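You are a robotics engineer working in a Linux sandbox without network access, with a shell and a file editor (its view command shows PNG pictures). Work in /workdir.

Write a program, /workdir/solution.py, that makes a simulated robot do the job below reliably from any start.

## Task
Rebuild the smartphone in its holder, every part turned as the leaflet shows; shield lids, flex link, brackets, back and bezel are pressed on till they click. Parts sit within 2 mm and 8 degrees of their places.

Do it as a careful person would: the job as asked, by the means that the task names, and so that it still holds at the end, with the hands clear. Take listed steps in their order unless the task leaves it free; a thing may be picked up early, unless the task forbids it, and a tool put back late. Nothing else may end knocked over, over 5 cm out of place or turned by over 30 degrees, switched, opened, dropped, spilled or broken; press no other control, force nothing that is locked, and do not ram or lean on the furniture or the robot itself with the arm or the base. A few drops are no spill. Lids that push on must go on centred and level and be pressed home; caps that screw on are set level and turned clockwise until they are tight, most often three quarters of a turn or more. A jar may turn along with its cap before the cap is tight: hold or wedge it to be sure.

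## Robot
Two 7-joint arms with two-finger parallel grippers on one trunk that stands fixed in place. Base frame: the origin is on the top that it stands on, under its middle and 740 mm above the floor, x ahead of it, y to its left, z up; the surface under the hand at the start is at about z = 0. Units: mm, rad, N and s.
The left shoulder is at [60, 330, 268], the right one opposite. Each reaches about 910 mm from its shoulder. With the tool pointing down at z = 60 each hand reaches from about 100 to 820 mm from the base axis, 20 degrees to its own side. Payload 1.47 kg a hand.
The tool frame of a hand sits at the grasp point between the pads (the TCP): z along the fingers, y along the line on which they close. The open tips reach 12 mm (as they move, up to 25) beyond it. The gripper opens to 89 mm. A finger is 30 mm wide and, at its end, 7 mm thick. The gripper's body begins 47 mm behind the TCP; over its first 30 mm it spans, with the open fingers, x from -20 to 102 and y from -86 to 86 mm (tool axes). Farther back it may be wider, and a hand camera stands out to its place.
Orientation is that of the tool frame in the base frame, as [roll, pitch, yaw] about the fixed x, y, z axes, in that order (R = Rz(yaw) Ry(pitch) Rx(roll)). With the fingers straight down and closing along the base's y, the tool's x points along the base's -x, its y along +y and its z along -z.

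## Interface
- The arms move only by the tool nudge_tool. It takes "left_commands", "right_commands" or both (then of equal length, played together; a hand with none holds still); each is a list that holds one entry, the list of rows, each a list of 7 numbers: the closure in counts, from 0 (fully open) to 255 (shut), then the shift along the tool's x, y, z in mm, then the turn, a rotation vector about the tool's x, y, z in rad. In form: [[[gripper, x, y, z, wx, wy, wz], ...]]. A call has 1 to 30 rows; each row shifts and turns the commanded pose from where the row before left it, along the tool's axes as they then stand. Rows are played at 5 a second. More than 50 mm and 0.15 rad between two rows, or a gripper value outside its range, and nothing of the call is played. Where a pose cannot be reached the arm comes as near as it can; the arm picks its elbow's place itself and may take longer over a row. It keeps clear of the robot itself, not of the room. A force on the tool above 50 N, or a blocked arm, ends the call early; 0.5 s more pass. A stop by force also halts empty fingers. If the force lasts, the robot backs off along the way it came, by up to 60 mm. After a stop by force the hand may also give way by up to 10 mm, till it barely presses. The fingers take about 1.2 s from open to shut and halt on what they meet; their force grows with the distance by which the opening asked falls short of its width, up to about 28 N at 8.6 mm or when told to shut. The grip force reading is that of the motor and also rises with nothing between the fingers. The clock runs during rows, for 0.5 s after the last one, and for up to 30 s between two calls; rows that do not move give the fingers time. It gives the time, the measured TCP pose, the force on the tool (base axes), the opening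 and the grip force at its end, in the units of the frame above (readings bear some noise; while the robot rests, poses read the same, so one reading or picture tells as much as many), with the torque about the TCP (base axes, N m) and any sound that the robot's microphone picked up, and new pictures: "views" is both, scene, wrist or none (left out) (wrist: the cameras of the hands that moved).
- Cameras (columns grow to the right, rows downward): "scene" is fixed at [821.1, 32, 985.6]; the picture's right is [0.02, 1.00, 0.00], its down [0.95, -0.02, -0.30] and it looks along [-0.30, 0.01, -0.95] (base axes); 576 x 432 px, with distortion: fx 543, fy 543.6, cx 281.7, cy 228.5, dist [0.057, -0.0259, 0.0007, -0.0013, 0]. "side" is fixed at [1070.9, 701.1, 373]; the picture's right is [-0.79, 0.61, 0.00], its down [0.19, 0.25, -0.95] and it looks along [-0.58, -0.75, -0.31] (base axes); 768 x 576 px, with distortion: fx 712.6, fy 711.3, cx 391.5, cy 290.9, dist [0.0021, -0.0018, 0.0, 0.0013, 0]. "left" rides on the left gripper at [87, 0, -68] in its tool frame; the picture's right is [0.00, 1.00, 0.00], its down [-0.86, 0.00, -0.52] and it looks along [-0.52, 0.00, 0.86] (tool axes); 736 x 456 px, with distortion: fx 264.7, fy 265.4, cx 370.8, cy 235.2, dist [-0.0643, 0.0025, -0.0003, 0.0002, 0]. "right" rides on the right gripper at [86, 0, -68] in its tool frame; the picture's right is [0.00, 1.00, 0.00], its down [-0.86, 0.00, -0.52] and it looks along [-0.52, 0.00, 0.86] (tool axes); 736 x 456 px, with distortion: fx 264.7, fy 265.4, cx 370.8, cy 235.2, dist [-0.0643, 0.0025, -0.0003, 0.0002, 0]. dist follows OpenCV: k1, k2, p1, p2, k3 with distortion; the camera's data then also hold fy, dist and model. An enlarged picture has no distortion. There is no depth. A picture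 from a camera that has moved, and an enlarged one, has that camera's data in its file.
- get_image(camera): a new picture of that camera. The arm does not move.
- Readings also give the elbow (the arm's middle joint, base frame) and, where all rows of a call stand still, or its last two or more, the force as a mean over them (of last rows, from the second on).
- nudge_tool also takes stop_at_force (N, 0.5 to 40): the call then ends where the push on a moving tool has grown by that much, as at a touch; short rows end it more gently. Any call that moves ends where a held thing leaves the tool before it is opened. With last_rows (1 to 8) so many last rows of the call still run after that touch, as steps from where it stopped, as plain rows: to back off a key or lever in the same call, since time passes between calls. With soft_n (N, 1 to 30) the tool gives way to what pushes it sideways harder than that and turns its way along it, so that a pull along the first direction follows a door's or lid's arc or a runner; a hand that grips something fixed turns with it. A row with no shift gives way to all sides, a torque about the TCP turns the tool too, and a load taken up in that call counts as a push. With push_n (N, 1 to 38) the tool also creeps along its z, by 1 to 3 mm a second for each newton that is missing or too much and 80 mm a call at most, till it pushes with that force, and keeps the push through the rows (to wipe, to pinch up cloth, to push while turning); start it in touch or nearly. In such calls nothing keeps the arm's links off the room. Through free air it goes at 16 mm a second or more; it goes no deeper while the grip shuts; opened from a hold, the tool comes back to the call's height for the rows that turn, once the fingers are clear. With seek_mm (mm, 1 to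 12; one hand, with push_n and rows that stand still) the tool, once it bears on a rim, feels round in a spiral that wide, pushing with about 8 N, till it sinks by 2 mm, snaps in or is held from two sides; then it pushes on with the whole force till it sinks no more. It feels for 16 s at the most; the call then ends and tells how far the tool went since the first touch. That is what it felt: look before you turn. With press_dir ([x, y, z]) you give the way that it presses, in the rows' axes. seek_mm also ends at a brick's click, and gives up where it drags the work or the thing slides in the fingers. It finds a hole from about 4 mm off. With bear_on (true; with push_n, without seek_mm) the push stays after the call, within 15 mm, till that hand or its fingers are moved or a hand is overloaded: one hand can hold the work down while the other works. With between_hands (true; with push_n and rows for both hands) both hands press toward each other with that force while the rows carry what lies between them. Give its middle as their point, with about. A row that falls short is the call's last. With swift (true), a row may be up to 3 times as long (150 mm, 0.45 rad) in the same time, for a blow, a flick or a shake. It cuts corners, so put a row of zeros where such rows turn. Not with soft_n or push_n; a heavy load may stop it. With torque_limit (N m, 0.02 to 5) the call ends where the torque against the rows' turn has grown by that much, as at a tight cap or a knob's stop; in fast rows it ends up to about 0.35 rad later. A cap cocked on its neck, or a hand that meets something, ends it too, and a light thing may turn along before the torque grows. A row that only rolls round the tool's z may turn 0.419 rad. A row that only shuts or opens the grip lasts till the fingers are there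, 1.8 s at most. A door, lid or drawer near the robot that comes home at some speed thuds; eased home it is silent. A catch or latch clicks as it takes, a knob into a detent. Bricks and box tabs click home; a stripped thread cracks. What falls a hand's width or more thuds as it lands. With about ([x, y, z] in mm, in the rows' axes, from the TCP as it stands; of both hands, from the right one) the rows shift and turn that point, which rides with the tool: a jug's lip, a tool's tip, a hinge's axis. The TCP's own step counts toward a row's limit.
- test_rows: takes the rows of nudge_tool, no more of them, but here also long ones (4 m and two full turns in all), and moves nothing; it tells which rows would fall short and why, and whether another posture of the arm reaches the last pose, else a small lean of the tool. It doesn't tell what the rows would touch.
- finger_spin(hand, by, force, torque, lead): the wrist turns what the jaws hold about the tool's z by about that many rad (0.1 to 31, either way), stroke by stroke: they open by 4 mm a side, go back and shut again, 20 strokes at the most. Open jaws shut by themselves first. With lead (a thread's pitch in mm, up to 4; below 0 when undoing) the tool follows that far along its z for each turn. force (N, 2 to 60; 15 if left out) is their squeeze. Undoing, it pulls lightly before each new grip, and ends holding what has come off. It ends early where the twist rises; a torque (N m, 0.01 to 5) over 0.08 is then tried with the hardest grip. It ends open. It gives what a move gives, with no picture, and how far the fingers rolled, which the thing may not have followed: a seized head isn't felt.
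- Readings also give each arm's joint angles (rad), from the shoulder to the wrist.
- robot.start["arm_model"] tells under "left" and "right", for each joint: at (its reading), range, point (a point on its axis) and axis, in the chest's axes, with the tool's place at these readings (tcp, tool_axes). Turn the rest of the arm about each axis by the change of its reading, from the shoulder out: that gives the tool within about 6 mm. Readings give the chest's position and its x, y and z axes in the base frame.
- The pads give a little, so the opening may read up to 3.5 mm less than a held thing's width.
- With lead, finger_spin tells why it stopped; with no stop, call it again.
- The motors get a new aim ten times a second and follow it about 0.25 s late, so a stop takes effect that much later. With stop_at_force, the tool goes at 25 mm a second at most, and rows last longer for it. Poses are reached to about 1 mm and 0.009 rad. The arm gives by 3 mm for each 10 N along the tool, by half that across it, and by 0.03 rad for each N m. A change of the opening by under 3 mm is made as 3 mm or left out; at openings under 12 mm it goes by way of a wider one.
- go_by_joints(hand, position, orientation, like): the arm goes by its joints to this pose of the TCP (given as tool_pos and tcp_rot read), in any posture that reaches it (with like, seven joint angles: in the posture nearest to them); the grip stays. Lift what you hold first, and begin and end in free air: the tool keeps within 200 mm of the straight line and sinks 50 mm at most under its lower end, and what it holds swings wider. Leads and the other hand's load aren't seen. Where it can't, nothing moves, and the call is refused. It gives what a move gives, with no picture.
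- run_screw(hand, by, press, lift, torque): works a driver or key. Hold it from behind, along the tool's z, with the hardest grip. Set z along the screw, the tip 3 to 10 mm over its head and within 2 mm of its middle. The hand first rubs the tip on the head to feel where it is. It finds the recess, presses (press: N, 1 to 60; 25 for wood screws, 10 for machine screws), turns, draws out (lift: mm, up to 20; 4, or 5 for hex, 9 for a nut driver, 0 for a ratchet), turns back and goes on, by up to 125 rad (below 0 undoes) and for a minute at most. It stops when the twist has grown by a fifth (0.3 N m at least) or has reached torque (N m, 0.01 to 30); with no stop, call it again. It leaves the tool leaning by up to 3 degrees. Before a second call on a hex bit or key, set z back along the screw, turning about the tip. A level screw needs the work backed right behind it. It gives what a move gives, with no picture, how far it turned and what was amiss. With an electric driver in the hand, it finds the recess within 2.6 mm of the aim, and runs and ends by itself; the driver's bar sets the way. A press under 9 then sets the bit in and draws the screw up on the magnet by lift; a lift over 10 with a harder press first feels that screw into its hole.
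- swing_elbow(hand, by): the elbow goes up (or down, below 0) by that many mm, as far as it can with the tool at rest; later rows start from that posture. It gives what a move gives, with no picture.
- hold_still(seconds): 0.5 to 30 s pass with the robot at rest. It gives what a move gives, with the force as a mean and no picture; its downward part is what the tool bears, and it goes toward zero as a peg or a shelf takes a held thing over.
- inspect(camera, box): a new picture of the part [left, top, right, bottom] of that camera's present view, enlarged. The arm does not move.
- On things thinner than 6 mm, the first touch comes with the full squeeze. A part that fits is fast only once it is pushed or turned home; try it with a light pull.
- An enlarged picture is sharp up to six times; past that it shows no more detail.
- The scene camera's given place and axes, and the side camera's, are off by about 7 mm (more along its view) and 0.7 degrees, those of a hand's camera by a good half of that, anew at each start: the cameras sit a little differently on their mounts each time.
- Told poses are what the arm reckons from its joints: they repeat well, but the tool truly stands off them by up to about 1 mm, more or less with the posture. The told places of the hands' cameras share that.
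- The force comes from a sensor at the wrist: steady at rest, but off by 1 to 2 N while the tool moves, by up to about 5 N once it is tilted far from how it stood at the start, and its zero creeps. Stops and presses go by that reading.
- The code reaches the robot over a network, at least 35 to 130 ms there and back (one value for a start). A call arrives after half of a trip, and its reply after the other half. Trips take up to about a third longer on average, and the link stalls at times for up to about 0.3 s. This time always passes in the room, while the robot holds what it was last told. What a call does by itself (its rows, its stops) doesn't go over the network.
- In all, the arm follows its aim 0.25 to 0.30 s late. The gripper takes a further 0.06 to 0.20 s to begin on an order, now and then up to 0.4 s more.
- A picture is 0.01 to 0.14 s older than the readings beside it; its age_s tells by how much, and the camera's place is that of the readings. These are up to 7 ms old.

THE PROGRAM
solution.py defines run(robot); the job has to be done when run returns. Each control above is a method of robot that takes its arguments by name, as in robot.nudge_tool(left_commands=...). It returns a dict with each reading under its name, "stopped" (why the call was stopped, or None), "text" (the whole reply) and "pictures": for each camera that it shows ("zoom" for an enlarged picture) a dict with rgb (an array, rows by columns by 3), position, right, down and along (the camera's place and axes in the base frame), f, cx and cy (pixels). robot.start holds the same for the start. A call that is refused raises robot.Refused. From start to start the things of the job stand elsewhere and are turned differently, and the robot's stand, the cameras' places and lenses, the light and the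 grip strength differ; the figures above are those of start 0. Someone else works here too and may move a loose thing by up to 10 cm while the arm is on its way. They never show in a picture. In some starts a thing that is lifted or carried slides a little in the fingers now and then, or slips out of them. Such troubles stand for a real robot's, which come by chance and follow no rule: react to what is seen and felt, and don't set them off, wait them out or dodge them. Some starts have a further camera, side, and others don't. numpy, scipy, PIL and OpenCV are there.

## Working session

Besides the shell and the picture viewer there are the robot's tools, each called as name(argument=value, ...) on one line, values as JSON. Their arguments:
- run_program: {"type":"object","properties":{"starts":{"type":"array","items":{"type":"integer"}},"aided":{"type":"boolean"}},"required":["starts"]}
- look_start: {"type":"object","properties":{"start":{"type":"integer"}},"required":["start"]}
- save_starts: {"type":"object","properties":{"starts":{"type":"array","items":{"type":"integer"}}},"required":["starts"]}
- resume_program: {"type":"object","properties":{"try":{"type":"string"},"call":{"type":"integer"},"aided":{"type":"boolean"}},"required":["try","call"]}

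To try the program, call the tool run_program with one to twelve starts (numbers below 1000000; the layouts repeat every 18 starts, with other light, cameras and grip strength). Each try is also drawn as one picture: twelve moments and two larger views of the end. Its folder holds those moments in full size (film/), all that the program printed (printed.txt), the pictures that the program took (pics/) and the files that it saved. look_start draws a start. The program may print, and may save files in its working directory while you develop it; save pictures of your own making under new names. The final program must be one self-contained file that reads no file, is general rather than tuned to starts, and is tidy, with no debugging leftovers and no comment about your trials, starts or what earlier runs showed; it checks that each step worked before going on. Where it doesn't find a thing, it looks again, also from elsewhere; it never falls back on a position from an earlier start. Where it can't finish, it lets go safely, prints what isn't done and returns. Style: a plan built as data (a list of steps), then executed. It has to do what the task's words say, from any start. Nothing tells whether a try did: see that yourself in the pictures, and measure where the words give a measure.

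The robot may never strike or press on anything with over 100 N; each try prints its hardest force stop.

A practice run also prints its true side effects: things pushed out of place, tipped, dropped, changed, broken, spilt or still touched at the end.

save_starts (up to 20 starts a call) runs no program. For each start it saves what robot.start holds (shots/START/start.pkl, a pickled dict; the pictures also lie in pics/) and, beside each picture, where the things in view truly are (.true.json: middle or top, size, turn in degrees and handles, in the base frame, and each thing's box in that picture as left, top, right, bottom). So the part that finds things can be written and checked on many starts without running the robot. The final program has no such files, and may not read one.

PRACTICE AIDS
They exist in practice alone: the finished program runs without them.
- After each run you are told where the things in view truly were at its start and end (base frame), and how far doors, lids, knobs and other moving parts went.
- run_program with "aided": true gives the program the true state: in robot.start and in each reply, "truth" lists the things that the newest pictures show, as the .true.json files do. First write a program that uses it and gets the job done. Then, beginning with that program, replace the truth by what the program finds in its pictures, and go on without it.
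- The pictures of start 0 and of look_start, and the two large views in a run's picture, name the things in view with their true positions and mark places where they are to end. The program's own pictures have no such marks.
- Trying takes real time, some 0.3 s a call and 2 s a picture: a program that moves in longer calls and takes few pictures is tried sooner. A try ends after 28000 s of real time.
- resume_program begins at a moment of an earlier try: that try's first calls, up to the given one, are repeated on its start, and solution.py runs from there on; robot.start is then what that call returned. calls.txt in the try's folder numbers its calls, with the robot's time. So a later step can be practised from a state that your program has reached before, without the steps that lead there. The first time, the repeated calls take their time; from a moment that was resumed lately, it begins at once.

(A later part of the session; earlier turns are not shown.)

```bash
cd /workdir && cat src/c_parts.py src/d_0kin.py src/d_arm.py
```

```text
# ---------------------------------------------------------------- the phone, as the leaflet shows it
# Places are in the frame's axes: x to the right, y to the top end, z up from the frame's face.

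POCKET_DEPTH, PLAY, BOARD_TOP, GUIDE_HEIGHT = 2.2, 0.25, 3.4, 2.1
FRAME_HEIGHT, STAND_HEIGHT = 26.0, 9.0
SIGNS = (-1, 1)


@dataclass(eq=False)
class Part:
    """A part and how it goes in."""
    name: str
    shape: Shape
    seat: tuple
    turns: int = 2                  # ways round that look alike
    clicks: bool = False
    tippy: bool = False             # a finger that meets it may flip it out of its seat
    tall: bool = False              # it can be taken again from the rim of its seat
    depth: float = 3.5              # how far the finger tips reach down its sides
    rim: float = POCKET_DEPTH       # height of the walls that guide it
    sides: tuple = (0, 1, 2, 3)     # quarter turns of the hand in which it may be taken
    spots: tuple = ((0, 0),)        # where it is pressed
    bodies: list = None             # what the fingers may take
    base: "Part" = None             # the loose part that bears its guides
    top: float = None               # height at which it is pressed
    foot: tuple = None              # what goes between the walls

    def __post_init__(self):
        self.bodies = self.bodies or self.shape.boxes[:1]
        self.foot = self.foot or (self.bodies[0].w, self.bodies[0].h)
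        self.top = self.top or self.shape.size[2]

    def seats(self):
        return [flat(*self.seat, 2 * np.pi * k / self.turns) for k in range(self.turns)]

    @property
    def large(self):
        return self.shape.radius > 20

    def corners(self):
        return np.array([(i * self.foot[0] / 2, j * self.foot[1] / 2, 0) for i in SIGNS for j in SIGNS])

    def misfit(self, pose, goal):
        """The largest sideways error of a corner of its foot."""
        return np.abs(goal.inv(pose(self.corners())) - self.corners())[:, :2].max()

    def offset(self, pose):
        """How far a corner of its foot is from its place, given its pose in the frame's axes; height counts less."""
        errors = (seat.inv(pose(self.corners())) - self.corners() for seat in self.seats())
        return min(np.abs(error * (1, 1, 0.65)).max() for error in errors)


def guide(x, y, w, h, z, height=GUIDE_HEIGHT, colour=None):
    return Box(x, y, w, h, z, z + height, colour, outline=False)


def corner_guides(x, y, w, h, z, height=GUIDE_HEIGHT, colour=None):
    return [piece for i in SIGNS for j in SIGNS for piece in (
        guide(x + i * (w / 2 + 1), y + j * (h / 2 - 0.6), 1.4, 4.4, z, height, colour),
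        guide(x + i * (w / 2 - 0.6), y + j * (h / 2 + 1), 4.4, 1.4, z, height, colour))]


def socket(y):
    return [Mark(0, y, 10.05, 2.6, BOARD_TOP + 0.1, "gold"),
            *(guide(i * 6.5, y, 1.4, 7, BOARD_TOP, colour="black") for i in SIGNS)]


def module(name, x, y, w, h, height, colour, *marks):
    shape = Shape(Box(0, 0, w, h, 0, height, colour, bevel=0.85), *marks)
    return Part(name, shape, (x, y, -POCKET_DEPTH), turns=4 if w == h else 2, tippy=True, tall=True)


def lens(diameter):
    return [Box(0, 0, 0.8 * diameter, 0.8 * diameter, 5.2, 6.75, outline=False),
            Mark(0, 0, diameter, None, 6.75, "black", proud=1.55), Mark(0, 0, 0.48 * diameter, None, 6.8, "blue")]


def board(name, x, y, w, h, rim, colour, *pieces):
    shape = Shape(Box(0, 0, w + 2 * rim, h + 2 * rim, POCKET_DEPTH, BOARD_TOP, colour, bevel=0.3, corner=1.3),
                  Box(0, 0, w, h, 0, POCKET_DEPTH, outline=False), *pieces)
    return Part(name, shape, (x, y, -POCKET_DEPTH), turns=1, depth=3.0, sides=(1, 3), foot=(w, h))


def lid(name, x, w, h, colour):
    shape = Shape(Box(0, 0, w, h, 0, 3, colour, bevel=0.6),
                  *(Mark(i * (w / 2 - 3), j * (h / 2 - 3), 1.2, None, 3.05) for i in SIGNS for j in SIGNS))
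    return Part(name, shape, (x, 39, BOARD_TOP - POCKET_DEPTH), clicks=True, depth=3.1, base=MAIN_BOARD)


def bracket(name, y, h, colour):
    shape = Shape(Box(0, 0, 59.4, h, 4.4, 5.4, colour, bevel=0.2),
                  *(Box(i * 28.7, 0, 2, h, 0, 4.4, colour, bevel=0.2) for i in SIGNS))
    return Part(name, shape, (0, y, 0), clicks=True, tall=True, sides=(1, 3), bodies=[Box(0, 0, 59.4, h, 0, 5.4)])


EARPIECE = module("earpiece", 20.5, 59, 12, 9, 5, "white", Mark(0, 0, 8.05, 5.05, 5.1, "black"))
FRONT_CAMERA = module("front camera", 8, 59, 8, 10, 6, "black", Mark(0, 0, 5.05, 6.05, 6.1, "copper"))
WIDE_CAMERA = module("wide camera", -4.5, 59, 12, 12, 5.2, "gold", *lens(8.5))
MAIN_CAMERA = module("main camera", -20, 59, 14, 14, 5.2, "silver", *lens(10.6))
CHARGING_BOARD = board("charging board", 0, -57, 20, 14, 1, "blue", *socket(4),
                       Box(0, -5.5, 8.9, 6.9, BOARD_TOP, 6, "silver", bevel=0.9))
JACK = module("headphone jack", 19, -57, 9, 16, 5.7, "blue", Mark(0, 0, 3.05, 12.05, 5.8, "gold"))
RINGER = module("ringer", -20, -57, 13, 16, 5.7, "black", Mark(0, 0, 9.05, 11.05, 5.8, "silver"))
VIBRATOR = module("vibration unit", 23, -35, 10, 13, 5, "silver", Mark(0, 0, 10, 3.05, 5.1, "red", "+y-y"))
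ANTENNA = module("antenna", 23, -14.5, 8, 20, 5, "purple", Mark(0, 0, 2.05, 16.05, 5.1, "gold"))
FINGERPRINT = module("fingerprint sensor", 23, 6, 11, 11, 5.4, "gold", Mark(0, 0, 8, None, 5.5, "black"))
MAIN_BOARD = board("main board", 0, 34, 50, 26, 2, "green", *socket(-10.5),
                   Mark(-13, 5, 14.05, 9.05, BOARD_TOP + 0.1, "black"),
                   Mark(14, 5, 9.05, 7.05, BOARD_TOP + 0.1, "black"),
                   *corner_guides(-13, 5, 20, 13, BOARD_TOP, colour="gold"),
                   *corner_guides(14, 5, 15, 11, BOARD_TOP, colour="gold"))
BATTERY = Part("battery", Shape(Box(0, 0, 42, 60, 0, 5, "black", bevel=0.8), Mark(0, 26.5, 42, 7, 5.1, "gold", "-y")),
               (-6, -15, -1.8), turns=1, rim=1.8)
PLUGS = [Box(0, i * 38.25, 11, 7, 0, 3, "black", bevel=0.4) for i in SIGNS]
FLEX = Part("flex link", Shape(*PLUGS, *(Mark(0, plug.y, 9.05, 5.05, 3.1, "silver") for plug in PLUGS),
                               Box(0, 0, 9, 69.5, 2.6, 2.9, "copper")),
            (0, -14.75, BOARD_TOP - POCKET_DEPTH), clicks=True, depth=3.3, sides=(1, 3),
            spots=((0, 0), (0, 38.25), (0, -38.25)), bodies=PLUGS, foot=(11, 83.5))
SMALL_LID = lid("small shield lid", 14, 15, 11, "copper")
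LARGE_LID = lid("large shield lid", -13, 20, 13, "silver")
BLACK_BRACKET = bracket("black bracket", -54, 13.7, "black")
SILVER_BRACKET = bracket("silver bracket", 23.8, 8.6, "silver")
BACK = Part("back", Shape(Box(0, 0, 64, 140, 0, 6.7, "teal", bevel=0.5, corner=2.5),
                          Mark(-20, 59, 11, None, 6.75, "black"), Mark(-4.5, 59, 8.9, None, 6.75, "black"),
                          Mark(23, 6, 9, None, 6.75), *corner_guides(-12.25, 59, 33, 17, 6.7, 1.4), trust=0.1),
            (0, 0, 0), turns=1, clicks=True, tall=True, depth=5, top=6.7)
BEZEL = Part("bezel", Shape(Box(0, 0, 33, 17, 0, 2.6, "black", bevel=0.5, corner=3),
                            *(Mark(i * 7.75, 0, d, None, z) for i in SIGNS for d, z in ((11.1, 2.6), (7.8, 3.0)))),
             (-12.25, 59, 6.7), clicks=True, depth=3.1, rim=1.4)

LEAFLET = [
    (EARPIECE, FRONT_CAMERA, WIDE_CAMERA, MAIN_CAMERA),
    (CHARGING_BOARD, JACK, RINGER),
    (VIBRATOR, ANTENNA, FINGERPRINT),
    (MAIN_BOARD,),
    (BATTERY,),
    (SMALL_LID, LARGE_LID, FLEX),
    (BLACK_BRACKET, SILVER_BRACKET),
    (BACK,),
    (BEZEL,),
]
PARTS = [part for panel in LEAFLET for part in panel]

FRAME = Shape(
    Box(0, 0, 64, 140, -6, 0, outline=False),
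    Box(0, 0, 110, 190, -26, -14, bevel=0.85, corner=6),
    *(Box(0, i * 76, 39, 12, -14, -1, outline=False) for i in SIGNS),
    Box(0, -91, 16, 18, -14, 2, outline=False),
    *(guide(i * 30, y, 1.4, 4, 0) for i in SIGNS for y in (48, -43)),
    *(guide(i * 12, j * 68, 3.2, 1.4, 0) for i in SIGNS for j in SIGNS),
    *(Mark(*p.seat[:2], p.foot[0] + 2 * PLAY, p.foot[1] + 2 * PLAY, 0) for p in PARTS if not p.clicks),
    step=1.5)
HOLDER = Shape(*FRAME.pieces, Mark(0, 0, 68, 144, 0), step=2)

SHEET = Shape(Box(0, 0, 420, 297, 0, 0.1, outline=False), Mark(0, 0, 420, 297, 0), step=8)
SHEET_LEAN = Pose(10 * Z, turn(np.pi / 2 * Z) @ turn(1.035 * X)) @ Pose((0, 148.5, 0))


# ---------------------------------------------------------------- an arm's joints
# Links are stood in for by balls (x, y, z, radius): the left upper arm from its shoulder, the hand from the TCP.

UPPER_ARM = np.array([(0, -45, z, 68) for z in range(0, 151, 25)] + [(0, 0, z, 55) for z in range(100, 301, 25)])
HAND = np.array([*((x, y, z, radius) for x, z, radius in ((0, -55, 22), (78, -72, 26)) for y in (-30, 0, 30)),
                 (0, -20, -105, 40), (0, 20, -105, 40), (0, 0, -160, 48), (0, 0, -235, 60)])
WRIST_RADIUS = 65.0


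class Chain:
    """The kinematics of one arm, from the robot's own description of it."""

    def __init__(self, start, side):
        model, chest = start["arm_model"][side], Pose(start["chest position"], np.transpose(start["chest axes"]))
        self.points, self.axes = chest(model["point"]), unit(np.array(model["axis"]) @ chest.R.T)
        self.at, self.limits = np.array(model["at"]), np.array(model["range"])
        self.rest = chest @ Pose(model["tcp"], Rotation.from_matrix(np.transpose(model["tool_axes"])).as_matrix())
        self.shoulder, self.sign = self.points[1], np.sign(self.points[1][1])

    def shifts(self, joints):
        """How each link has moved from where the description has it."""
        turns = [turn(axis * angle) for axis, angle in zip(self.axes, joints - self.at)]
        return [*itertools.accumulate((Pose(p - R @ p, R) for p, R in zip(self.points, turns)), Pose.__matmul__)]

    def tool(self, joints):
        return self.shifts(joints)[-1] @ self.rest

    def balls(self, joints):
        """The middles and radii of the balls that stand in for the upper arm, the wrist and the hand."""
        shifts = self.shifts(joints)
        upper = Pose(self.shoulder, turn(self.axes[0] * joints[0]) @ turn(joints[1] * Y) * (1, self.sign, 1))
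        middles = upper(UPPER_ARM[:, :3]), shifts[4](self.points[5]), (shifts[-1] @ self.rest)(HAND[:, :3])
        return np.vstack(middles), np.r_[UPPER_ARM[:, 3], WRIST_RADIUS, HAND[:, 3]]

    def room(self, joints, obstacle):
        middles, radii = self.balls(joints)
        return np.min(obstacle.distance(middles) - radii)

    def under_wrist(self, joints):
        return self.shifts(joints)[4](self.points[5])[2] - WRIST_RADIUS

    def solve(self, tool, swivel):
        """The joint angles for a tool pose with the third joint at swivel, or None; at 0 the elbow is up."""
        dx, dy, _ = tool.p - self.shoulder
        bearing = np.arctan2(dy, dx)
        joints = np.array([-self.sign * bearing - 0.7 * swivel, 0.4, swivel, 1.8, 0, 0.9,
                           self.sign * wrap(heading(tool) - bearing - np.pi)])
        for _ in range(20):
            shifts = self.shifts(joints)
            now = shifts[-1] @ self.rest
            error = np.r_[tool.p - now.p, 300 * rotvec_of(tool.R @ now.R.T)]
            if np.abs(error).max() < 0.5:
                joints = wrap(joints)
                spare = np.minimum(joints - self.limits[:, 0], self.limits[:, 1] - joints)
                return joints if spare.min() > 0.1 else None
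            axes = np.array([s.R @ axis for s, axis in zip(shifts, self.axes)])
            levers = now.p - [s(point) for s, point in zip(shifts, self.points)]
            J = np.hstack([np.cross(axes, levers), 300 * axes]).T * (np.arange(7) != 2)
            step = np.linalg.solve(J.T @ J + 30 * np.eye(7), J.T @ error)
            joints = joints + step / max(1, np.abs(step).max() / 0.5)
        return None


# ---------------------------------------------------------------- an arm and its hand

DOWN = np.diag([-1.0, 1.0, -1.0])
FULL_WIDTH, TIP_THICKNESS, WRIST_LENGTH, REACH = 88.8, 5.7, 247.0, 705.0
ANGLE_STEP = np.radians(0.5)
SWIVELS = (0, -0.3, -0.6, 0.3, -0.9, 0.6, -1.2)
SAFE_HEIGHT, SAFE_ROOM = 52.0, 18.0


def tip_length(width):
    """How far the finger tips reach beyond the TCP; the fingers swing on 55 mm links."""
    return np.sqrt(55 ** 2 - (width / 2 - 8.94) ** 2) - 30.04


def upright(x, y, z, yaw, pitch=0.0):
    """A tool pose with the fingers down; at yaw 0 the camera is on the robot's side, and pitch lowers it."""
    return Pose((x, y, z), turn(yaw * Z) @ DOWN @ turn(-pitch * Y))


def heading(tool):
    return np.arctan2(-tool.R[0, 1], tool.R[1, 1])


def lowest(tool):
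    """The height of the hand's lowest point."""
    return min(tool([(-16, 0, 25), (16, 0, 25)])[:, 2].min(), np.min(tool(HAND[:, :3])[:, 2] - HAND[:, 3]))


def raised(tool):
    """The pose, lifted where needed to clear everything on the table."""
    return tool.moved(max(0, SAFE_HEIGHT - lowest(tool)) * Z)


def finger_blocks(tool, width):
    tip = tip_length(width)
    return [block(tool, (-x, s * (width / 2 + y0), tip - z0), (x, s * (width / 2 + y1), tip - z1))
            for s in SIGNS for x, y0, y1, z0, z1 in ((15, 0, 7, 0, 45), (8, 7, 13, 7.5, 45), (12, 0, 28, 40, 70))]


def finger_soles(width, spread_by=0.0):
    """Points on the lower faces of the fingers and their ribs (tool axes), swept as they open by spread_by."""
    faces = [(16, 0, 7, 0), (8, 7, 13, 7.5), (16, 0, 7, 8), (16, 0, 7, 16)]
    return np.array([(x, s * (width / 2 + y), tip_length(width) - up)
                     for s in SIGNS for half, near, far, up in faces for x in np.linspace(-half, half, 21)
                     for y in np.linspace(near, far + spread_by / 2, 6 if up < 8 else 2)])


def nearest_on(line, pose):
    """The pose on a chain of rows that is nearest to the given one."""
    between = [a.moved(t * (b.p - a.p), t * rotvec_of(b.R @ a.R.T))
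               for a, b in zip(line, line[1:]) for t in np.linspace(0, 1, 41)]
    return min(between, key=lambda q: np.linalg.norm(q.p - pose.p) + 30 * np.linalg.norm(q.R - pose.R))


class Arm:
    """One arm: keeps the commanded pose, plans its moves, and takes pictures with the hand's camera."""

    def __init__(self, robot, side):
        self.robot, self.side, self.reply = robot, side, robot.start
        self.chain = Chain(robot.start, side)
        self.shoulder, self.sign = self.chain.shoulder, self.chain.sign
        self.aim, self.closure, self.heard = self.pose, 0, False
        self.lens = robot.start["pictures"][side]
        axes = Rotation.from_matrix(np.column_stack([self.lens[k] for k in ("right", "down", "along")]))
        self.camera = self.pose.inv @ Pose(self.lens["position"], axes.as_matrix())
        self.zoom, self.tip_error = 1.0, 0.0
        self.leaflet = None

    def read(self, name):
        return np.array(self.reply[f"{self.side}_{name}"], float)

    @property
    def pose(self):
        return Pose(self.read("tool_pos"), Rotation.from_euler("xyz", self.read("tcp_rot")).as_matrix())

    @property
    def width(self):
        return float(self.read("width"))

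    @property
    def holding(self):
        return self.read("grip_force") > 6 and self.width > 2

    @property
    def tip_height(self):
        return self.pose((0, 0, tip_length(self.width) + self.tip_error))[2]

    def outward(self, place):
        """The yaw at which the last joint is in the middle of its range, with the camera on the far side."""
        return np.arctan2(*(place - self.shoulder)[1::-1]) + np.pi

    def stretch(self, tool):
        """By how many mm a tool pose lies beyond the arm's reach."""
        return np.linalg.norm(tool((0, 0, -WRIST_LENGTH)) - self.shoulder) - REACH

    def crowding(self, joints):
        """A cost for coming near the leaflet."""
        return (max(0, SAFE_ROOM - self.chain.room(joints, self.leaflet)) / 10) ** 2 if self.leaflet else 0.0

    def postures(self, tool):
        """The joint angles that reach a tool pose on the arm's own side of the table, each after its cost."""
        stretch = self.stretch(tool)
        for swivel in SWIVELS if stretch < 0 and tool.p[1] * self.sign > -220 else ():
            joints = self.chain.solve(tool, swivel)
            if joints is not None and self.chain.under_wrist(joints) > SAFE_HEIGHT:
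                yield (self.crowding(joints) + 0.3 * abs(swivel) + max(0, abs(joints[6]) - 2.1) ** 2
                       + max(0, stretch + 60) / 100), joints

    def strain(self, tool):
        """The cost of the best posture for a tool pose; it is infinite out of reach."""
        best = np.inf
        for cost, joints in self.postures(tool):
            best = min(best, cost)
            if not self.crowding(joints):
                break
        return best

    def route(self, start, end):
        """The cost and the stops of a way between two postures that neither sags nor brushes the leaflet."""
        floor = min(SAFE_HEIGHT, *(lowest(self.chain.tool(q)) for q in (start, end))) - 4
        back, middle = np.array([0, -0.12, 0, 0, 0, 0.12, 0]), (start + end) / 2
        shoulder_first = np.r_[end[0], start[1:]]
        found = []
        for vias in ([], [middle + back], [middle + 2 * back], [middle + 3.5 * back],
                     [start + 3 * back, end + 3 * back], [shoulder_first + back]):
            stops = [start, *vias, end]
            line = [a + t * (b - a) for a, b in zip(stops, stops[1:]) for t in np.arange(1, 11) / 10]
            sag = max(0, floor - min(min(lowest(self.chain.tool(q)), self.chain.under_wrist(q)) for q in line))
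            found.append((max(map(self.crowding, line)) + sag + 0.2 * len(vias), stops[1:]))
            if found[-1][0] <= self.crowding(end) + 0.4:
                break
        return min(found, key=lambda item: item[0])

    def jump(self, goal, low):
        """Go by the joints to the goal, in a posture that also suits the pose low that is to follow."""
        start, ways = self.read("joint angles"), []
        for cost, joints in sorted(self.postures(low), key=lambda item: item[0]):
            end = self.chain.solve(goal, joints[2])
            if end is not None and (len(ways) < 2 or cost < min(way[0] for way in ways)):
                detour, stops = self.route(start, end)
                ways.append((cost + detour, stops))
        for _, stops in sorted(ways, key=lambda way: way[0]):
            if _ > 1.5: log('   jump cost', round(_, 1), stops, goal.p)  # DEV
            try:
                for joints in stops:
                    tool = goal if joints is stops[-1] else self.chain.tool(joints)
                    self.note(self.robot.go_by_joints(
                        hand=self.side, position=tool.p.tolist(), like=joints.tolist(),
                        orientation=Rotation.from_matrix(tool.R).as_euler("xyz").tolist()))
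                    self.aim = self.pose if self.reply["stopped"] else tool
                    if self.reply["stopped"]:
                        return False
                if np.abs(self.read("joint angles") - joints).max() > 0.25: log('   posture off', self.read("joint angles"), joints)  # DEV
                return True
            except self.robot.Refused:
                log('   refused', sys.exc_info()[1], start, stops)  # DEV
                continue
        raise Setback(f"the {self.side} arm has no way there")

    def travel(self, goal, low=None):
        """Go up to a height that clears everything, across, and down to the goal."""
        start, end = raised(self.aim), raised(goal)
        if np.linalg.norm(end.p - start.p) < 45 and np.linalg.norm(end.R - start.R) < 0.3:
            arrived = self.go(start, end, goal, still=2)
        else:
            arrived = ((start.p[2] - self.aim.p[2] < 1 or self.go(start, still=0))
                       and self.jump(end, low or goal) and self.go(goal, still=2))
        if not arrived:
            raise Setback(f"the {self.side} arm was stopped: {self.reply['stopped']}")

    def note(self, reply):
        self.reply = reply
        self.heard |= "snap" in reply["text"]
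        odd(reply)  # DEV

    def play(self, poses=(), still=1, openings=(), **options):
        """Go through the poses, one row each, and rest; tells whether all rows were played.

        openings gives the fingers' opening for the first rows.
        """
        poses = [*poses] or [self.aim]
        poses += poses[-1:] * still
        for i in range(0, len(poses), 30):
            rows, line = [], [self.aim, *poses[i:i + 30]]
            for number, pose in enumerate(poses[i:i + 30], i):
                if number < len(openings):
                    self.set_opening(openings[number])
                step, self.aim = self.aim.inv @ pose, pose
                rows.append([self.closure, *step.p.tolist(), *rotvec_of(step.R).tolist()])
            self.note(self.robot.nudge_tool(**{f"{self.side}_commands": [rows]}, **options))
            if self.reply["stopped"]:
                self.aim = self.pose if "now the measured" in self.reply["text"] else nearest_on(line, self.pose)
                return False
        return True

    def go(self, *goals, stride=30.0, still=1, **options):
        """Go in straight lines through the goals."""
        poses = []
        for start, goal in zip((self.aim, *goals), goals):
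            shift, rotvec = goal.p - start.p, rotvec_of(goal.R @ start.R.T)
            count = np.ceil(max(np.linalg.norm(shift) / stride, np.linalg.norm(rotvec) / 0.14) - 1e-6)
            poses += [start.moved(t * shift, t * rotvec) for t in np.arange(1, count + 1) / max(count, 1)]
        return self.play(poses, still, **options)

    def rise(self, by):
        return self.go(self.aim.moved(by * Z), still=2)

    def feel(self, by, stride=2.0):
        """Go down till something is met, and stay in touch with it; tells whether anything was.

        The force reading wavers while the arm moves, so a touch only counts if it lasts at rest.
        """
        end, free = self.aim.moved(-by * Z), self.read("force")[2]
        for _ in range(6):
            if self.aim.p[2] < end.p[2] + 0.5 or self.go(end, stride=stride, still=0, stop_at_force=2.5):
                return False
            self.rise(-1)
            if self.read("force")[2] - free > 1.2:
                break
            log('     false touch', round(self.aim.p[2] - end.p[2], 1), round(self.read("force")[2] - free, 1))  # DEV
        return True

    def set_opening(self, width):
        """Takes effect with the next rows."""
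        self.closure = int(np.clip(round(255 * (1 - width / FULL_WIDTH)), 0, 255))

    def grip(self, width):
        """Move the fingers to an opening and let them come to rest."""
        self.set_opening(width)
        self.play(still=0)
        self.play(still=2)

    def viewpoint(self, target, yaw, distance, slant, pitch=0.0):
        """A tool pose within reach whose camera sees the target, slant rad ahead of straight down."""
        tool = upright(0, 0, 0, yaw, pitch)
        sight = turn(yaw * Z) @ (np.sin(slant), 0, -np.cos(slant))
        tool = raised(tool.moved(target - distance * sight - (tool @ self.camera).p))
        while self.stretch(tool) > -15:
            tool = tool.moved(5 * unit((self.shoulder - tool.p) * (1, 1, 0)))
        return tool

    def face(self, target, yaws, distance, slant, pitch=0.0):
        """Go to a viewpoint at the first of the yaws that comes easily."""
        tools = [self.viewpoint(target, yaw, distance, slant, pitch) for yaw in yaws]
        self.travel(tools[np.argmin([self.strain(tool) + 0.25 * rank for rank, tool in enumerate(tools)])])

    def look(self, points, margin=10.0):
        """An enlarged picture of the room around the points."""
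        q = (self.pose @ self.camera).inv(np.atleast_2d(points))
        pixels = (self.lens["cx"], self.lens["cy"]) + self.lens["f"] * q[:, :2] / np.maximum(q[:, 2:], 10)
        size = np.array(self.lens["rgb"].shape[1::-1])
        need = np.ptp(pixels, axis=0) + 2 * margin * self.lens["f"] / max(q[:, 2].min(), 10)
        half = size / 2 * np.clip(np.max(need / size), 1 / 6, 1)
        middle = np.clip((pixels.min(0) + pixels.max(0)) / 2, half, size - half)
        box = [int(round(v)) for v in (*(middle - half), *(middle + half))]
        picture = self.robot.inspect(camera=self.side, box=box)["pictures"]["zoom"]
        return View(picture, self.pose, self.camera, self.zoom, finger_blocks(self.pose, self.width))

    def look_at(self, shape, pose, margin=12.0):
        return self.look(shape.bounds(pose).corners(), margin)
```

```bash
cd /workdir && cat src/e_sight.py src/f_grasp.py
```

```text
# ---------------------------------------------------------------- finding things in pictures

def edge_field(image, floor):
    """The direction of the edges at each pixel, as the doubled angle's cosine and sine; faint ones count for less."""
    gx, gy = (cv2.Sobel(image, cv2.CV_32F, *d, scale=1 / 8) for d in ((1, 0), (0, 1)))
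    tensor = cv2.GaussianBlur(np.dstack([np.sum(gy * gy - gx * gx, 2), -np.sum(2 * gx * gy, 2)]), (0, 0), 0.6)
    return tensor / (np.linalg.norm(tensor, axis=2, keepdims=True) + floor)


def doubled(direction):
    angle = 2 * np.arctan2(direction[..., 1], direction[..., 0])
    return np.stack([np.cos(angle), np.sin(angle)], -1)


class Plan:
    """A piece of a view, redrawn as seen from above on the level of its middle."""

    def __init__(self, view, middle, half, pitch):
        self.view, self.middle, self.pitch = view, np.array(middle, float), pitch
        self.count = (np.broadcast_to(half, 2) / pitch).astype(int)
        x, y = np.meshgrid(*((np.arange(-2 * n, 2 * n + 2) - 0.5) * pitch / 2 for n in self.count))
        pixels = view.project(self.middle + np.dstack([x, y, 0 * x]))
        image = cv2.resize(np.sqrt(view.sample(pixels) + 10), None, fx=0.5, fy=0.5, interpolation=cv2.INTER_AREA)
        self.image = cv2.GaussianBlur(image, (0, 0), 0.6)
        self.seen = view.inside(pixels[::2, ::2]) & ~view.hidden(pixels[::2, ::2])
        self.field = edge_field(self.image, 0.06) * self.seen[..., None]

    def place(self, cell):
        return self.middle + np.array([*(cell - self.count) * self.pitch, 0])

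    def match(self, shape, pose):
        """How well the edges of the shape, turned and raised as in pose, suit each place of the plan."""
        pose = pose.moved((self.middle - pose(shape.middle)) * (1, 1, 0))
        eye = self.view.pose.p
        index, points, _ = shape.contour(pose.inv(eye))
        ends = [pose(points + t * shape.along[index]) for t in (0, 0.1)]
        a, b = (eye + (e - eye) * (self.middle[2] - eye[2]) / (e[:, 2:] - eye[2]) for e in ends)
        cells = np.round((a - self.middle)[:, :2] / self.pitch).astype(int)
        half = np.abs(cells).max(0)
        kernel = np.zeros((2 * half[1] + 1, 2 * half[0] + 1, 2), np.float32)
        np.add.at(kernel, tuple((cells + half).T[::-1]), doubled(b - a) / len(a))
        padded = cv2.copyMakeBorder(self.field, half[1], half[1], half[0], half[0], cv2.BORDER_CONSTANT)
        return cv2.matchTemplate(padded, kernel, cv2.TM_CCORR), pose

    def search(self, shape, poses, keep=2):
        """The best matches among the poses, each shifted anywhere in the plan, as (score, pose)."""
        found = []
        for pose in poses:
            scores, pose = self.match(shape, pose)
            for _ in range(keep):
                _, score, _, cell = cv2.minMaxLoc(scores)
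                found.append((score, pose.moved(self.place(cell) - self.middle)))
                cv2.circle(scores, cell, 5, -1, -1)
        return sorted(found, key=lambda item: -item[0])

    def shows(self, colour):
        return np.sum(likeness(colour, self.image[self.seen] ** 2 - 10) > 0.5) > 10

    def spots(self):
        """Places where edges of several directions lie close together, as round a small thing."""
        field = edge_field(self.image, 0.4) * self.seen[..., None]
        mass = cv2.GaussianBlur(np.linalg.norm(field, axis=2), (0, 0), 6.5)
        mass -= np.linalg.norm(cv2.GaussianBlur(field, (0, 0), 6.5), axis=2)
        peaks = (mass > 0.1) & (mass == cv2.dilate(mass, np.ones((9, 9))))
        return [self.place(cell[::-1]) for cell in np.argwhere(peaks)]

    def bare(self, step):
        """Places on the bare mat, each with its distance from the nearest edge of anything."""
        mat = likeness("white", self.image.reshape(-1, 3) ** 2 - 10).reshape(self.seen.shape) > 0.4
        plain = mat & self.seen & (np.linalg.norm(edge_field(self.image, 0.4), axis=2) < 0.15)
        room = cv2.distanceTransform(np.pad(plain, 1).astype(np.uint8), cv2.DIST_L2, 5)[1:-1, 1:-1] * self.pitch
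        cells = step * np.argwhere(room[::step, ::step] > 18)
        return [(self.place(cell[::-1]), room[tuple(cell)]) for cell in cells]

    def clutter(self, own):
        """A map (0 or 1) of the things with sharp edges, other than the block own; shadows are too soft to count."""
        eye, corners = self.view.pose.p, own.corners()
        shadow = eye + (corners - eye) * (self.middle[2] - eye[2]) / (corners[:, 2:] - eye[2])
        outline = cv2.convexHull(np.round((shadow - self.middle)[:, :2] / self.pitch + self.count).astype(np.int32))
        fine, coarse = (cv2.GaussianBlur(self.image.mean(2), (0, 0), mm / self.pitch) for mm in (0.4, 1))
        edges = ((np.abs(fine - coarse) > 0.16) & self.seen).astype(np.uint8)
        cv2.fillConvexPoly(edges, outline, 0)
        cv2.polylines(edges, [outline], True, 0, int(6 / self.pitch))
        edges = cv2.morphologyEx(edges, cv2.MORPH_OPEN, np.ones((2, 2)))
        return cv2.morphologyEx(edges, cv2.MORPH_CLOSE, np.ones((int(7 / self.pitch) + 1,) * 2))

    def sample(self, chart, points):
        cells = np.round((points - self.middle)[:, :2] / self.pitch + self.count).astype(int)
        return chart[tuple(np.clip(cells, 0, 2 * self.count).T[::-1])]


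@dataclass(eq=False)
class Sighting:
    """Where a part seems to lie, and how well (0 to 1) the pictures bear that out."""
    part: Part
    pose: Pose
    score: float

    @property
    def middle(self):
        return self.pose(self.part.shape.middle)

    def covers(self, place, margin=2.0):
        bounds = self.part.shape.bounds(self.pose)
        return np.all(np.abs(bounds.pose.inv((*place[:2], self.middle[2]))) < np.maximum(bounds.half + margin, 1))

    def rivals(self, other):
        return apart(self.middle, other.middle) < 7 or self.covers(other.middle) or other.covers(self.middle)


def sort_out(sightings):
    """The best sighting of each part, with no two of them in one place."""
    chosen = {}
    for sighting in sorted(sightings, key=lambda s: -s.score):
        if sighting.part not in chosen and not any(map(sighting.rivals, chosen.values())):
            chosen[sighting.part] = sighting
    return chosen


def attitudes(part, step, leans):
    """The turns in which a part may lie, tipped by each of the leans."""
    axes = {1: (X, Y, -X, -Y), 2: (X, Y), 4: (X,)}[part.turns]
    for lean in leans:
        level = lean in (0, np.pi)
        for axis in axes[:1] if level else axes:
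            for yaw in spread(2 * np.pi / (part.turns if level else 1), step):
                yield turn(yaw * Z) @ turn(lean * axis)


def best_depth(views, shape, pose, blocks):
    """Slide a pose along the first view's line of sight to where the other views see it too."""
    sight = views[0].pose.p - pose(shape.middle)
    poses = [pose.moved(sight * rise / sight[2]) for rise in np.arange(-14, 14.1, 0.7)]

    def support(view, q):
        index, points, _ = shape.contour(pose.inv(view.pose.p))
        a, b = (view.project(q(points + t * shape.along[index])) for t in (0, 0.1))
        field = cv2.remap(view.field, a[None].astype(np.float32), None, cv2.INTER_LINEAR)[0]
        return np.mean(np.sum(field * doubled(b - a), 1))

    return max(poses, key=lambda q: sum(support(view, q) for view in views[1:]))


def recognise(views, part, middle, half, leans=(0,), blocks=(), tries=2):
    """The best sightings of a part whose middle lies within half of the given one."""
    shape = part.shape
    pitch = float(np.clip(shape.radius / 28, 0.4, 2))
    plan = Plan(views[0], middle + shape.size[2] / 2 * Z, np.add(half, shape.radius), pitch)
    if not all(plan.shows(piece.colour) for piece in shape.pieces[:1 if any(leans) else 3] if any(HUES.get(piece.colour, ()))):
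        return []
    turns = attitudes(part, min(2.6 * pitch / shape.radius, 0.2), leans)
    matches = plan.search(shape, [Pose(middle - R @ shape.middle, R) for R in turns])
    matches = [(score * colour_score(views[:1], shape, pose), pose) for score, pose in matches[:15 * tries]]
    starts, found = [], []
    for score, pose in sorted(matches, key=lambda item: -item[0]):
        if score > 0.15 and len(starts) < tries and all(
                np.linalg.norm(pose.p - q.p) + shape.radius * np.linalg.norm(pose.R - q.R) > 8 * pitch for q in starts):
            starts.append(pose)
    for pose in starts:
        lean = 0.2 if any(leans) else 0.005
        pose = best_depth(views, shape, pose, blocks) if views[1:] else pose
        pose, score = fit(views, shape, pose, (3, 3, 3, lean, lean, 0.2), blocks=blocks)
        shown = max(view.sees(pose(shape.point), blocks, 0).mean() for view in views)
        found.append(Sighting(part, pose, score * min(1, shown / 0.55) * colour_score(views, shape, pose, blocks) ** 0.7))
    return sorted(found, key=lambda sighting: -sighting.score)


def search_near(view, shape, pose, within, pitch=0.4):
    """The pose, shifted sideways by up to within to where the view shows the shape best."""
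    level = pose(shape.middle) + shape.size[2] / 2 * Z
    return Plan(view, level, shape.radius + within, pitch).search(shape, [pose], 1)[0]


def find_sheet(view):
    """The leaflet, which leans back between the robot and the mat."""
    shifts = np.array([(x, y, 0) for x in range(220, 400, 6) for y in range(-360, 361, 6)])
    found = []
    for yaw in np.arange(-0.3, 0.31, 0.025):
        pose = flat(0, 0, 0, yaw) @ SHEET_LEAN
        a, b = (view.project(pose(SHEET.point + t * SHEET.along) + shifts[:, None]) for t in (0, 1))
        field = cv2.remap(view.field, a.astype(np.float32), None, cv2.INTER_LINEAR)
        scores = np.sum(field * doubled(b - a), 2).mean(1)
        found.append((scores.max(), pose.moved(shifts[scores.argmax()])))
    return fit([view], SHEET, max(found, key=lambda item: item[0])[1], (10, 10, 3, 0.01, 0.01, 0.05))


def find_frame_near(view, guess, riders=()):
    """The frame's pose as one view has it, whose camera may be a centimetre off its told place."""
    found = [Plan(view, guess.p + dz * Z, 130, 1.0).search(HOLDER, [guess.moved(dz * Z)], 1)[0]
             for dz in range(-12, 13, 3)]
    tries = sorted(found, key=lambda item: -item[0])[:3]
    return max((fit([view], FRAME, pose, (5, 5, 5, 0.02, 0.02, 0.05), (8, 5, 3, 2, 1.5), riders=riders)
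                for _, pose in tries), key=lambda item: item[1])


def solve_camera(arm, frame, edges):
    """Set where the hand's camera truly sits from views of the frame's edges; gives the frame's pose."""
    def misses(x):
        for e in edges:
            e.view.correct(arm.camera @ Pose(x[6:9], turn(x[9:12])), 1 + x[12])
        return np.concatenate([e.misses(frame.moved(x[:3] + own, x[3:6]))
                               for e, own in zip(edges, x[13:].reshape(-1, 3))])

    x = np.zeros(13 + 3 * len(edges))
    for scale in (5, 2, 0.5, 0.3):
        x = solve(misses, x, np.concatenate([e.weight * e.trust for e in edges]),
                  lambda y: np.r_[y[6:9] / 10, y[12] / 0.003, y[13:] / 0.1], scale)
    arm.camera, arm.zoom = arm.camera @ Pose(x[6:9], turn(x[9:12])), 1 + x[12]
    return frame.moved(x[:3], x[3:6])


# ---------------------------------------------------------------- choosing grasps and strokes

PICK_GAP, RELEASE_GAP, SQUEEZE = 5.0, 3.0, 2.0
SHOVE = 16.0
STEP_SCATTER = 0.25


@dataclass
class Grasp:
    """How the hand holds a part: the tool's pose in the part's axes, and where the part is then taken."""
    tool: Pose
    body: Box
    width: float
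    cost: float
    gap: float = PICK_GAP
    spare: float = 0.6      # how much higher the fingers may stay
    seat: Pose = None       # None: the part is only set aside
    lift: float = 0.0       # how far above its seat the fingers come to rest on something
    floor: float = 0.0      # how far above its seat they have to stay, lest they upset a neighbour
    tips: bool = False      # the hand tips over as it sets it aside

    def soles(self, tool):
        return tool(finger_soles(self.width, self.gap))

    def sweeps(self, tool, points):
        """Which of the points lie under the open fingers."""
        x, y, _ = np.abs(tool.inv(points)).T
        return (x < 17.5) & (y > self.width / 2 - 1) & (y < (self.width + self.gap) / 2 + 8.5)


def seat_grasps(part, blocks, tippy):
    """The grasps on a part that lies flat, rated by how far the fingers let it go in (frame axes)."""
    for body, side in itertools.product(part.bodies, part.sides):
        width = (body.h, body.w)[side % 2]
        for offset in np.arange(-10.5, 11, 1.5) if width + PICK_GAP < FULL_WIDTH else ():
            tool = upright(body.x, body.y, body.z1 - part.depth + tip_length(width), side * np.pi / 2)
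            tool = tool @ Pose((offset, 0, 0))
            soles = tool(finger_soles(width, RELEASE_GAP))
            for seat in part.seats():
                lift = max(0.0, -headroom(seat(soles), blocks, 0.3))
                floor = 1.2 - headroom(seat(soles), tippy, 0.3)
                height = max(lift, floor, part.rim - 1.4)
                room = min((b.distance(seat(soles) + height * Z).min() for b in tippy), default=np.inf)
                cost = 0.003 * offset ** 2 + height + max(0, 2 - room)
                yield Grasp(tool, body, width, cost, seat=seat, lift=lift, floor=floor)


def rough_grasps(part, pose):
    """The grasps that bring a part, however it lies, to a bare place and a step nearer to lying flat.

    A part on its side or back is taken at the fingers' corner, so that the tipped hand can set it down.
    """
    up = pose.R[:, 2]
    for body, side in itertools.product(part.bodies, part.sides):
        box, quarter = body.placed(pose), turn(side * np.pi / 2 * Z)
        axis, width = pose.R @ quarter @ Y, (body.h, body.w)[side % 2]
        if abs(axis[2]) > 0.5 or width + PICK_GAP > FULL_WIDTH:
            continue
        tool = upright(*box.pose.p[:2], 0, np.arctan2(-axis[0], axis[1]))
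        faces = [box.pose(box.half * [quarter @ (t, sign, z) for t in np.linspace(-1, 1, 29) for z in SIGNS])
                 for sign in SIGNS]
        extent = np.ptp(tool.inv(box.corners()), axis=0)
        lean, reach = np.arctan2(up @ tool.R[:, 0], up[2]), max(12, extent[0] / 2 - 8)
        tips, cost = abs(lean) > 0.87, 3 * abs(axis[2])
        if tips:
            offsets = (10, 11.5) if not -2.6 < lean < 0 else ()
            cost += (up[2] < -0.5) * (width < max(body.w, body.h)) + max(0, tool.inv(pose.p)[0] / 10)
        else:
            offsets = np.linspace(-reach, reach, 17)
        for offset in offsets:
            heights = [face[np.abs(tool.inv(face)[:, 0] - offset) < 15, 2] for face in faces]
            if all(map(len, heights)):
                top = min(map(max, heights))
                depth = max(part.depth, 0.6 * (top - min(map(min, heights))))
                grip = tool.moved((top - depth + tip_length(width)) * Z) @ Pose((offset, 0, 0))
                yield Grasp(pose.inv @ grip, body, width, cost + 0.6 * (offset / reach) ** 2, extent[1] - width + PICK_GAP,
                            spare=depth - min(part.depth, 3.5) + 0.6, tips=tips)


class Surroundings:
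    """What stands round a loose part: known things, whatever else a view shows, and where the fingers have failed."""

    def __init__(self, sighting, view, blocks, leaflet, failed, on_holder):
        self.part, self.blocks, self.leaflet = sighting.part, blocks, leaflet
        self.plan = Plan(view, sighting.middle, self.part.shape.radius + 45, 0.5)
        self.clutter = self.plan.clutter(self.part.shape.bounds(sighting.pose)) * (not on_holder)
        self.suspects = [(points, self.plan.sample(self.clutter, points) + 0.02) for points in failed]

    def hindrance(self, points, spare=0.0):
        """A cost for bringing the points down to where they are."""
        lowest_points = points[points[:, 2] < points[:, 2].min() + 1]
        return (2 * max(0, -headroom(points, self.blocks, 1.2) - spare)
                + min(1.5, 60 * self.plan.sample(self.clutter, lowest_points).mean())
                + max(0, 4 - self.leaflet.distance(points).min()))

    def rate(self, grasp, pose):
        tool = pose @ grasp.tool
        return grasp.cost + self.hindrance(grasp.soles(tool), grasp.spare) + sum(
            min(4, 8 * np.average(grasp.sweeps(tool, points), weights=odds)) for points, odds in self.suspects)

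    def shoves(self, pose):
        """Strokes of the shut fingers that push the part to where it is easier to take: cost, start and end."""
        level = pose.R[:, np.argmin(np.abs(pose.R[2]))]
        corners = np.vstack([body.placed(pose).corners() for body in self.part.bodies])
        for side in range(4):
            tool = upright(*corners.mean(0)[:2], tip_length(0), np.arctan2(level[1], level[0]) + side * np.pi / 2)
            way, local = -SHOVE * tool.R[:, 1], tool.inv(corners)
            outcome = min((self.rate(grasp, pose.moved(way)) for grasp in rough_grasps(self.part, pose.moved(way))), default=4)
            path = np.vstack([corners + t * way + 1.5 * Z for t in (0.4, 0.7, 1)])
            outcome += min(6, 2 * max(0, -headroom(path, self.blocks, -0.5)))
            near = corners[local[:, 1] > local[:, 1].max() - 3, 2]
            for share in np.linspace(-1, 1, 7):
                start = tool @ Pose((share * (np.ptp(local[:, 0]) / 2 + 8), local[:, 1].max() + TIP_THICKNESS + 2.5, 0))
                soles = np.vstack([start.moved(t * way)(finger_soles(0)) for t in (0, 0.5, 1)])
                lift = max(corners[:, 2].min() + 1, 0.7 - headroom(soles, self.blocks, 0.7))
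                start = start.moved(lift * Z)
                cost = outcome + self.hindrance(start(finger_soles(0)), 1) + 3 * max(0, 2 + lift - near.max()) + share ** 2
                cost += sum(4 * np.average(np.abs(start.inv(points)[:, :2] / (16, 7)).max(1) < 1, weights=odds)
                            for points, odds in self.suspects)
                yield cost, start, start.moved(way)


def presses_on(top, blocks):
    """Poses of the shut fingers on the spot top, each with the room that is left over other things."""
    for side in range(4):
        for offset in (0, -4, 4, -8, 8):
            tool = upright(top[0], top[1], top[2] + tip_length(0), side * np.pi / 2) @ Pose((offset, 0, 0))
            yield tool, min(headroom(tool(finger_soles(0)), blocks, 0.7), 0.8) - 0.02 * abs(offset)


def strokes_on(part, pose, blocks):
    """Sideways strokes of the shut fingers that push a part back over its seat: merit, start and end (frame axes)."""
    seat = min(part.seats(), key=partial(part.misfit, pose))
    for box, side in itertools.product(part.bodies, range(4)):
        tool = seat @ upright(box.x, box.y, tip_length(0), side * np.pi / 2)
        corners = pose([(box.x + i * box.w / 2, box.y + j * box.h / 2, box.z1) for i in SIGNS for j in SIGNS])
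        reach, half = tool.inv(corners)[:, 1], (box.h, box.w)[side % 2] / 2
        overhang, edge = reach.max() - half, corners[np.argsort(reach)[2:], 2].mean() - seat.p[2]
        for offset in np.arange(-12, 12.1, 3):
            end = tool @ Pose((offset, half + TIP_THICKNESS, 0))
            start = end @ Pose((0, max(overhang, 0) + 2, 0))
            soles = np.vstack([each(finger_soles(0)) for each in (start, end)])
            lift = max(edge - 4.5, 0.3 - headroom(soles, blocks, 0.3))
            need = np.clip(overhang, 0, 2) + 0.1 * overhang + edge - box.z1
            merit = need + np.interp(edge - lift, (0.3, 1, 3.5), (-3, 0, 0.8)) - 0.02 * abs(offset)
            yield merit, start.moved(lift * Z), end.moved(lift * Z)


def best_step(tool, held, goal, part):
    """The step that is likely to bring a held part nearest to its goal, as a shift and a turn.

    The arm moves by whole millimetres, and not exactly; a lean by half degrees makes up the fractions.
    """
    corners = part.corners()
    level = np.round(rotvec_of(goal.R @ (tool @ held).R.T) / ANGLE_STEP)
    steps = []
    for lean in itertools.product(range(-3, 4), range(-3, 4), range(-1, 2)):
        rotvec = (level + lean) * ANGLE_STEP
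        pose = tool.moved(0, rotvec) @ held
        for shift in np.round(goal.p - pose.p) * np.array([(1, 1, 1), (0, 0, 1)]):
            errors = goal.inv(pose(corners) + shift) - corners
            error = np.hypot(np.abs(errors[:, :2]).max(), STEP_SCATTER * shift[:2].any())
            steps.append((error + 0.15 * np.ptp(errors[:, 2]) + 0.03 * rotvec.any(), shift, rotvec))
    return min(steps, key=lambda step: step[0])[1:]
```

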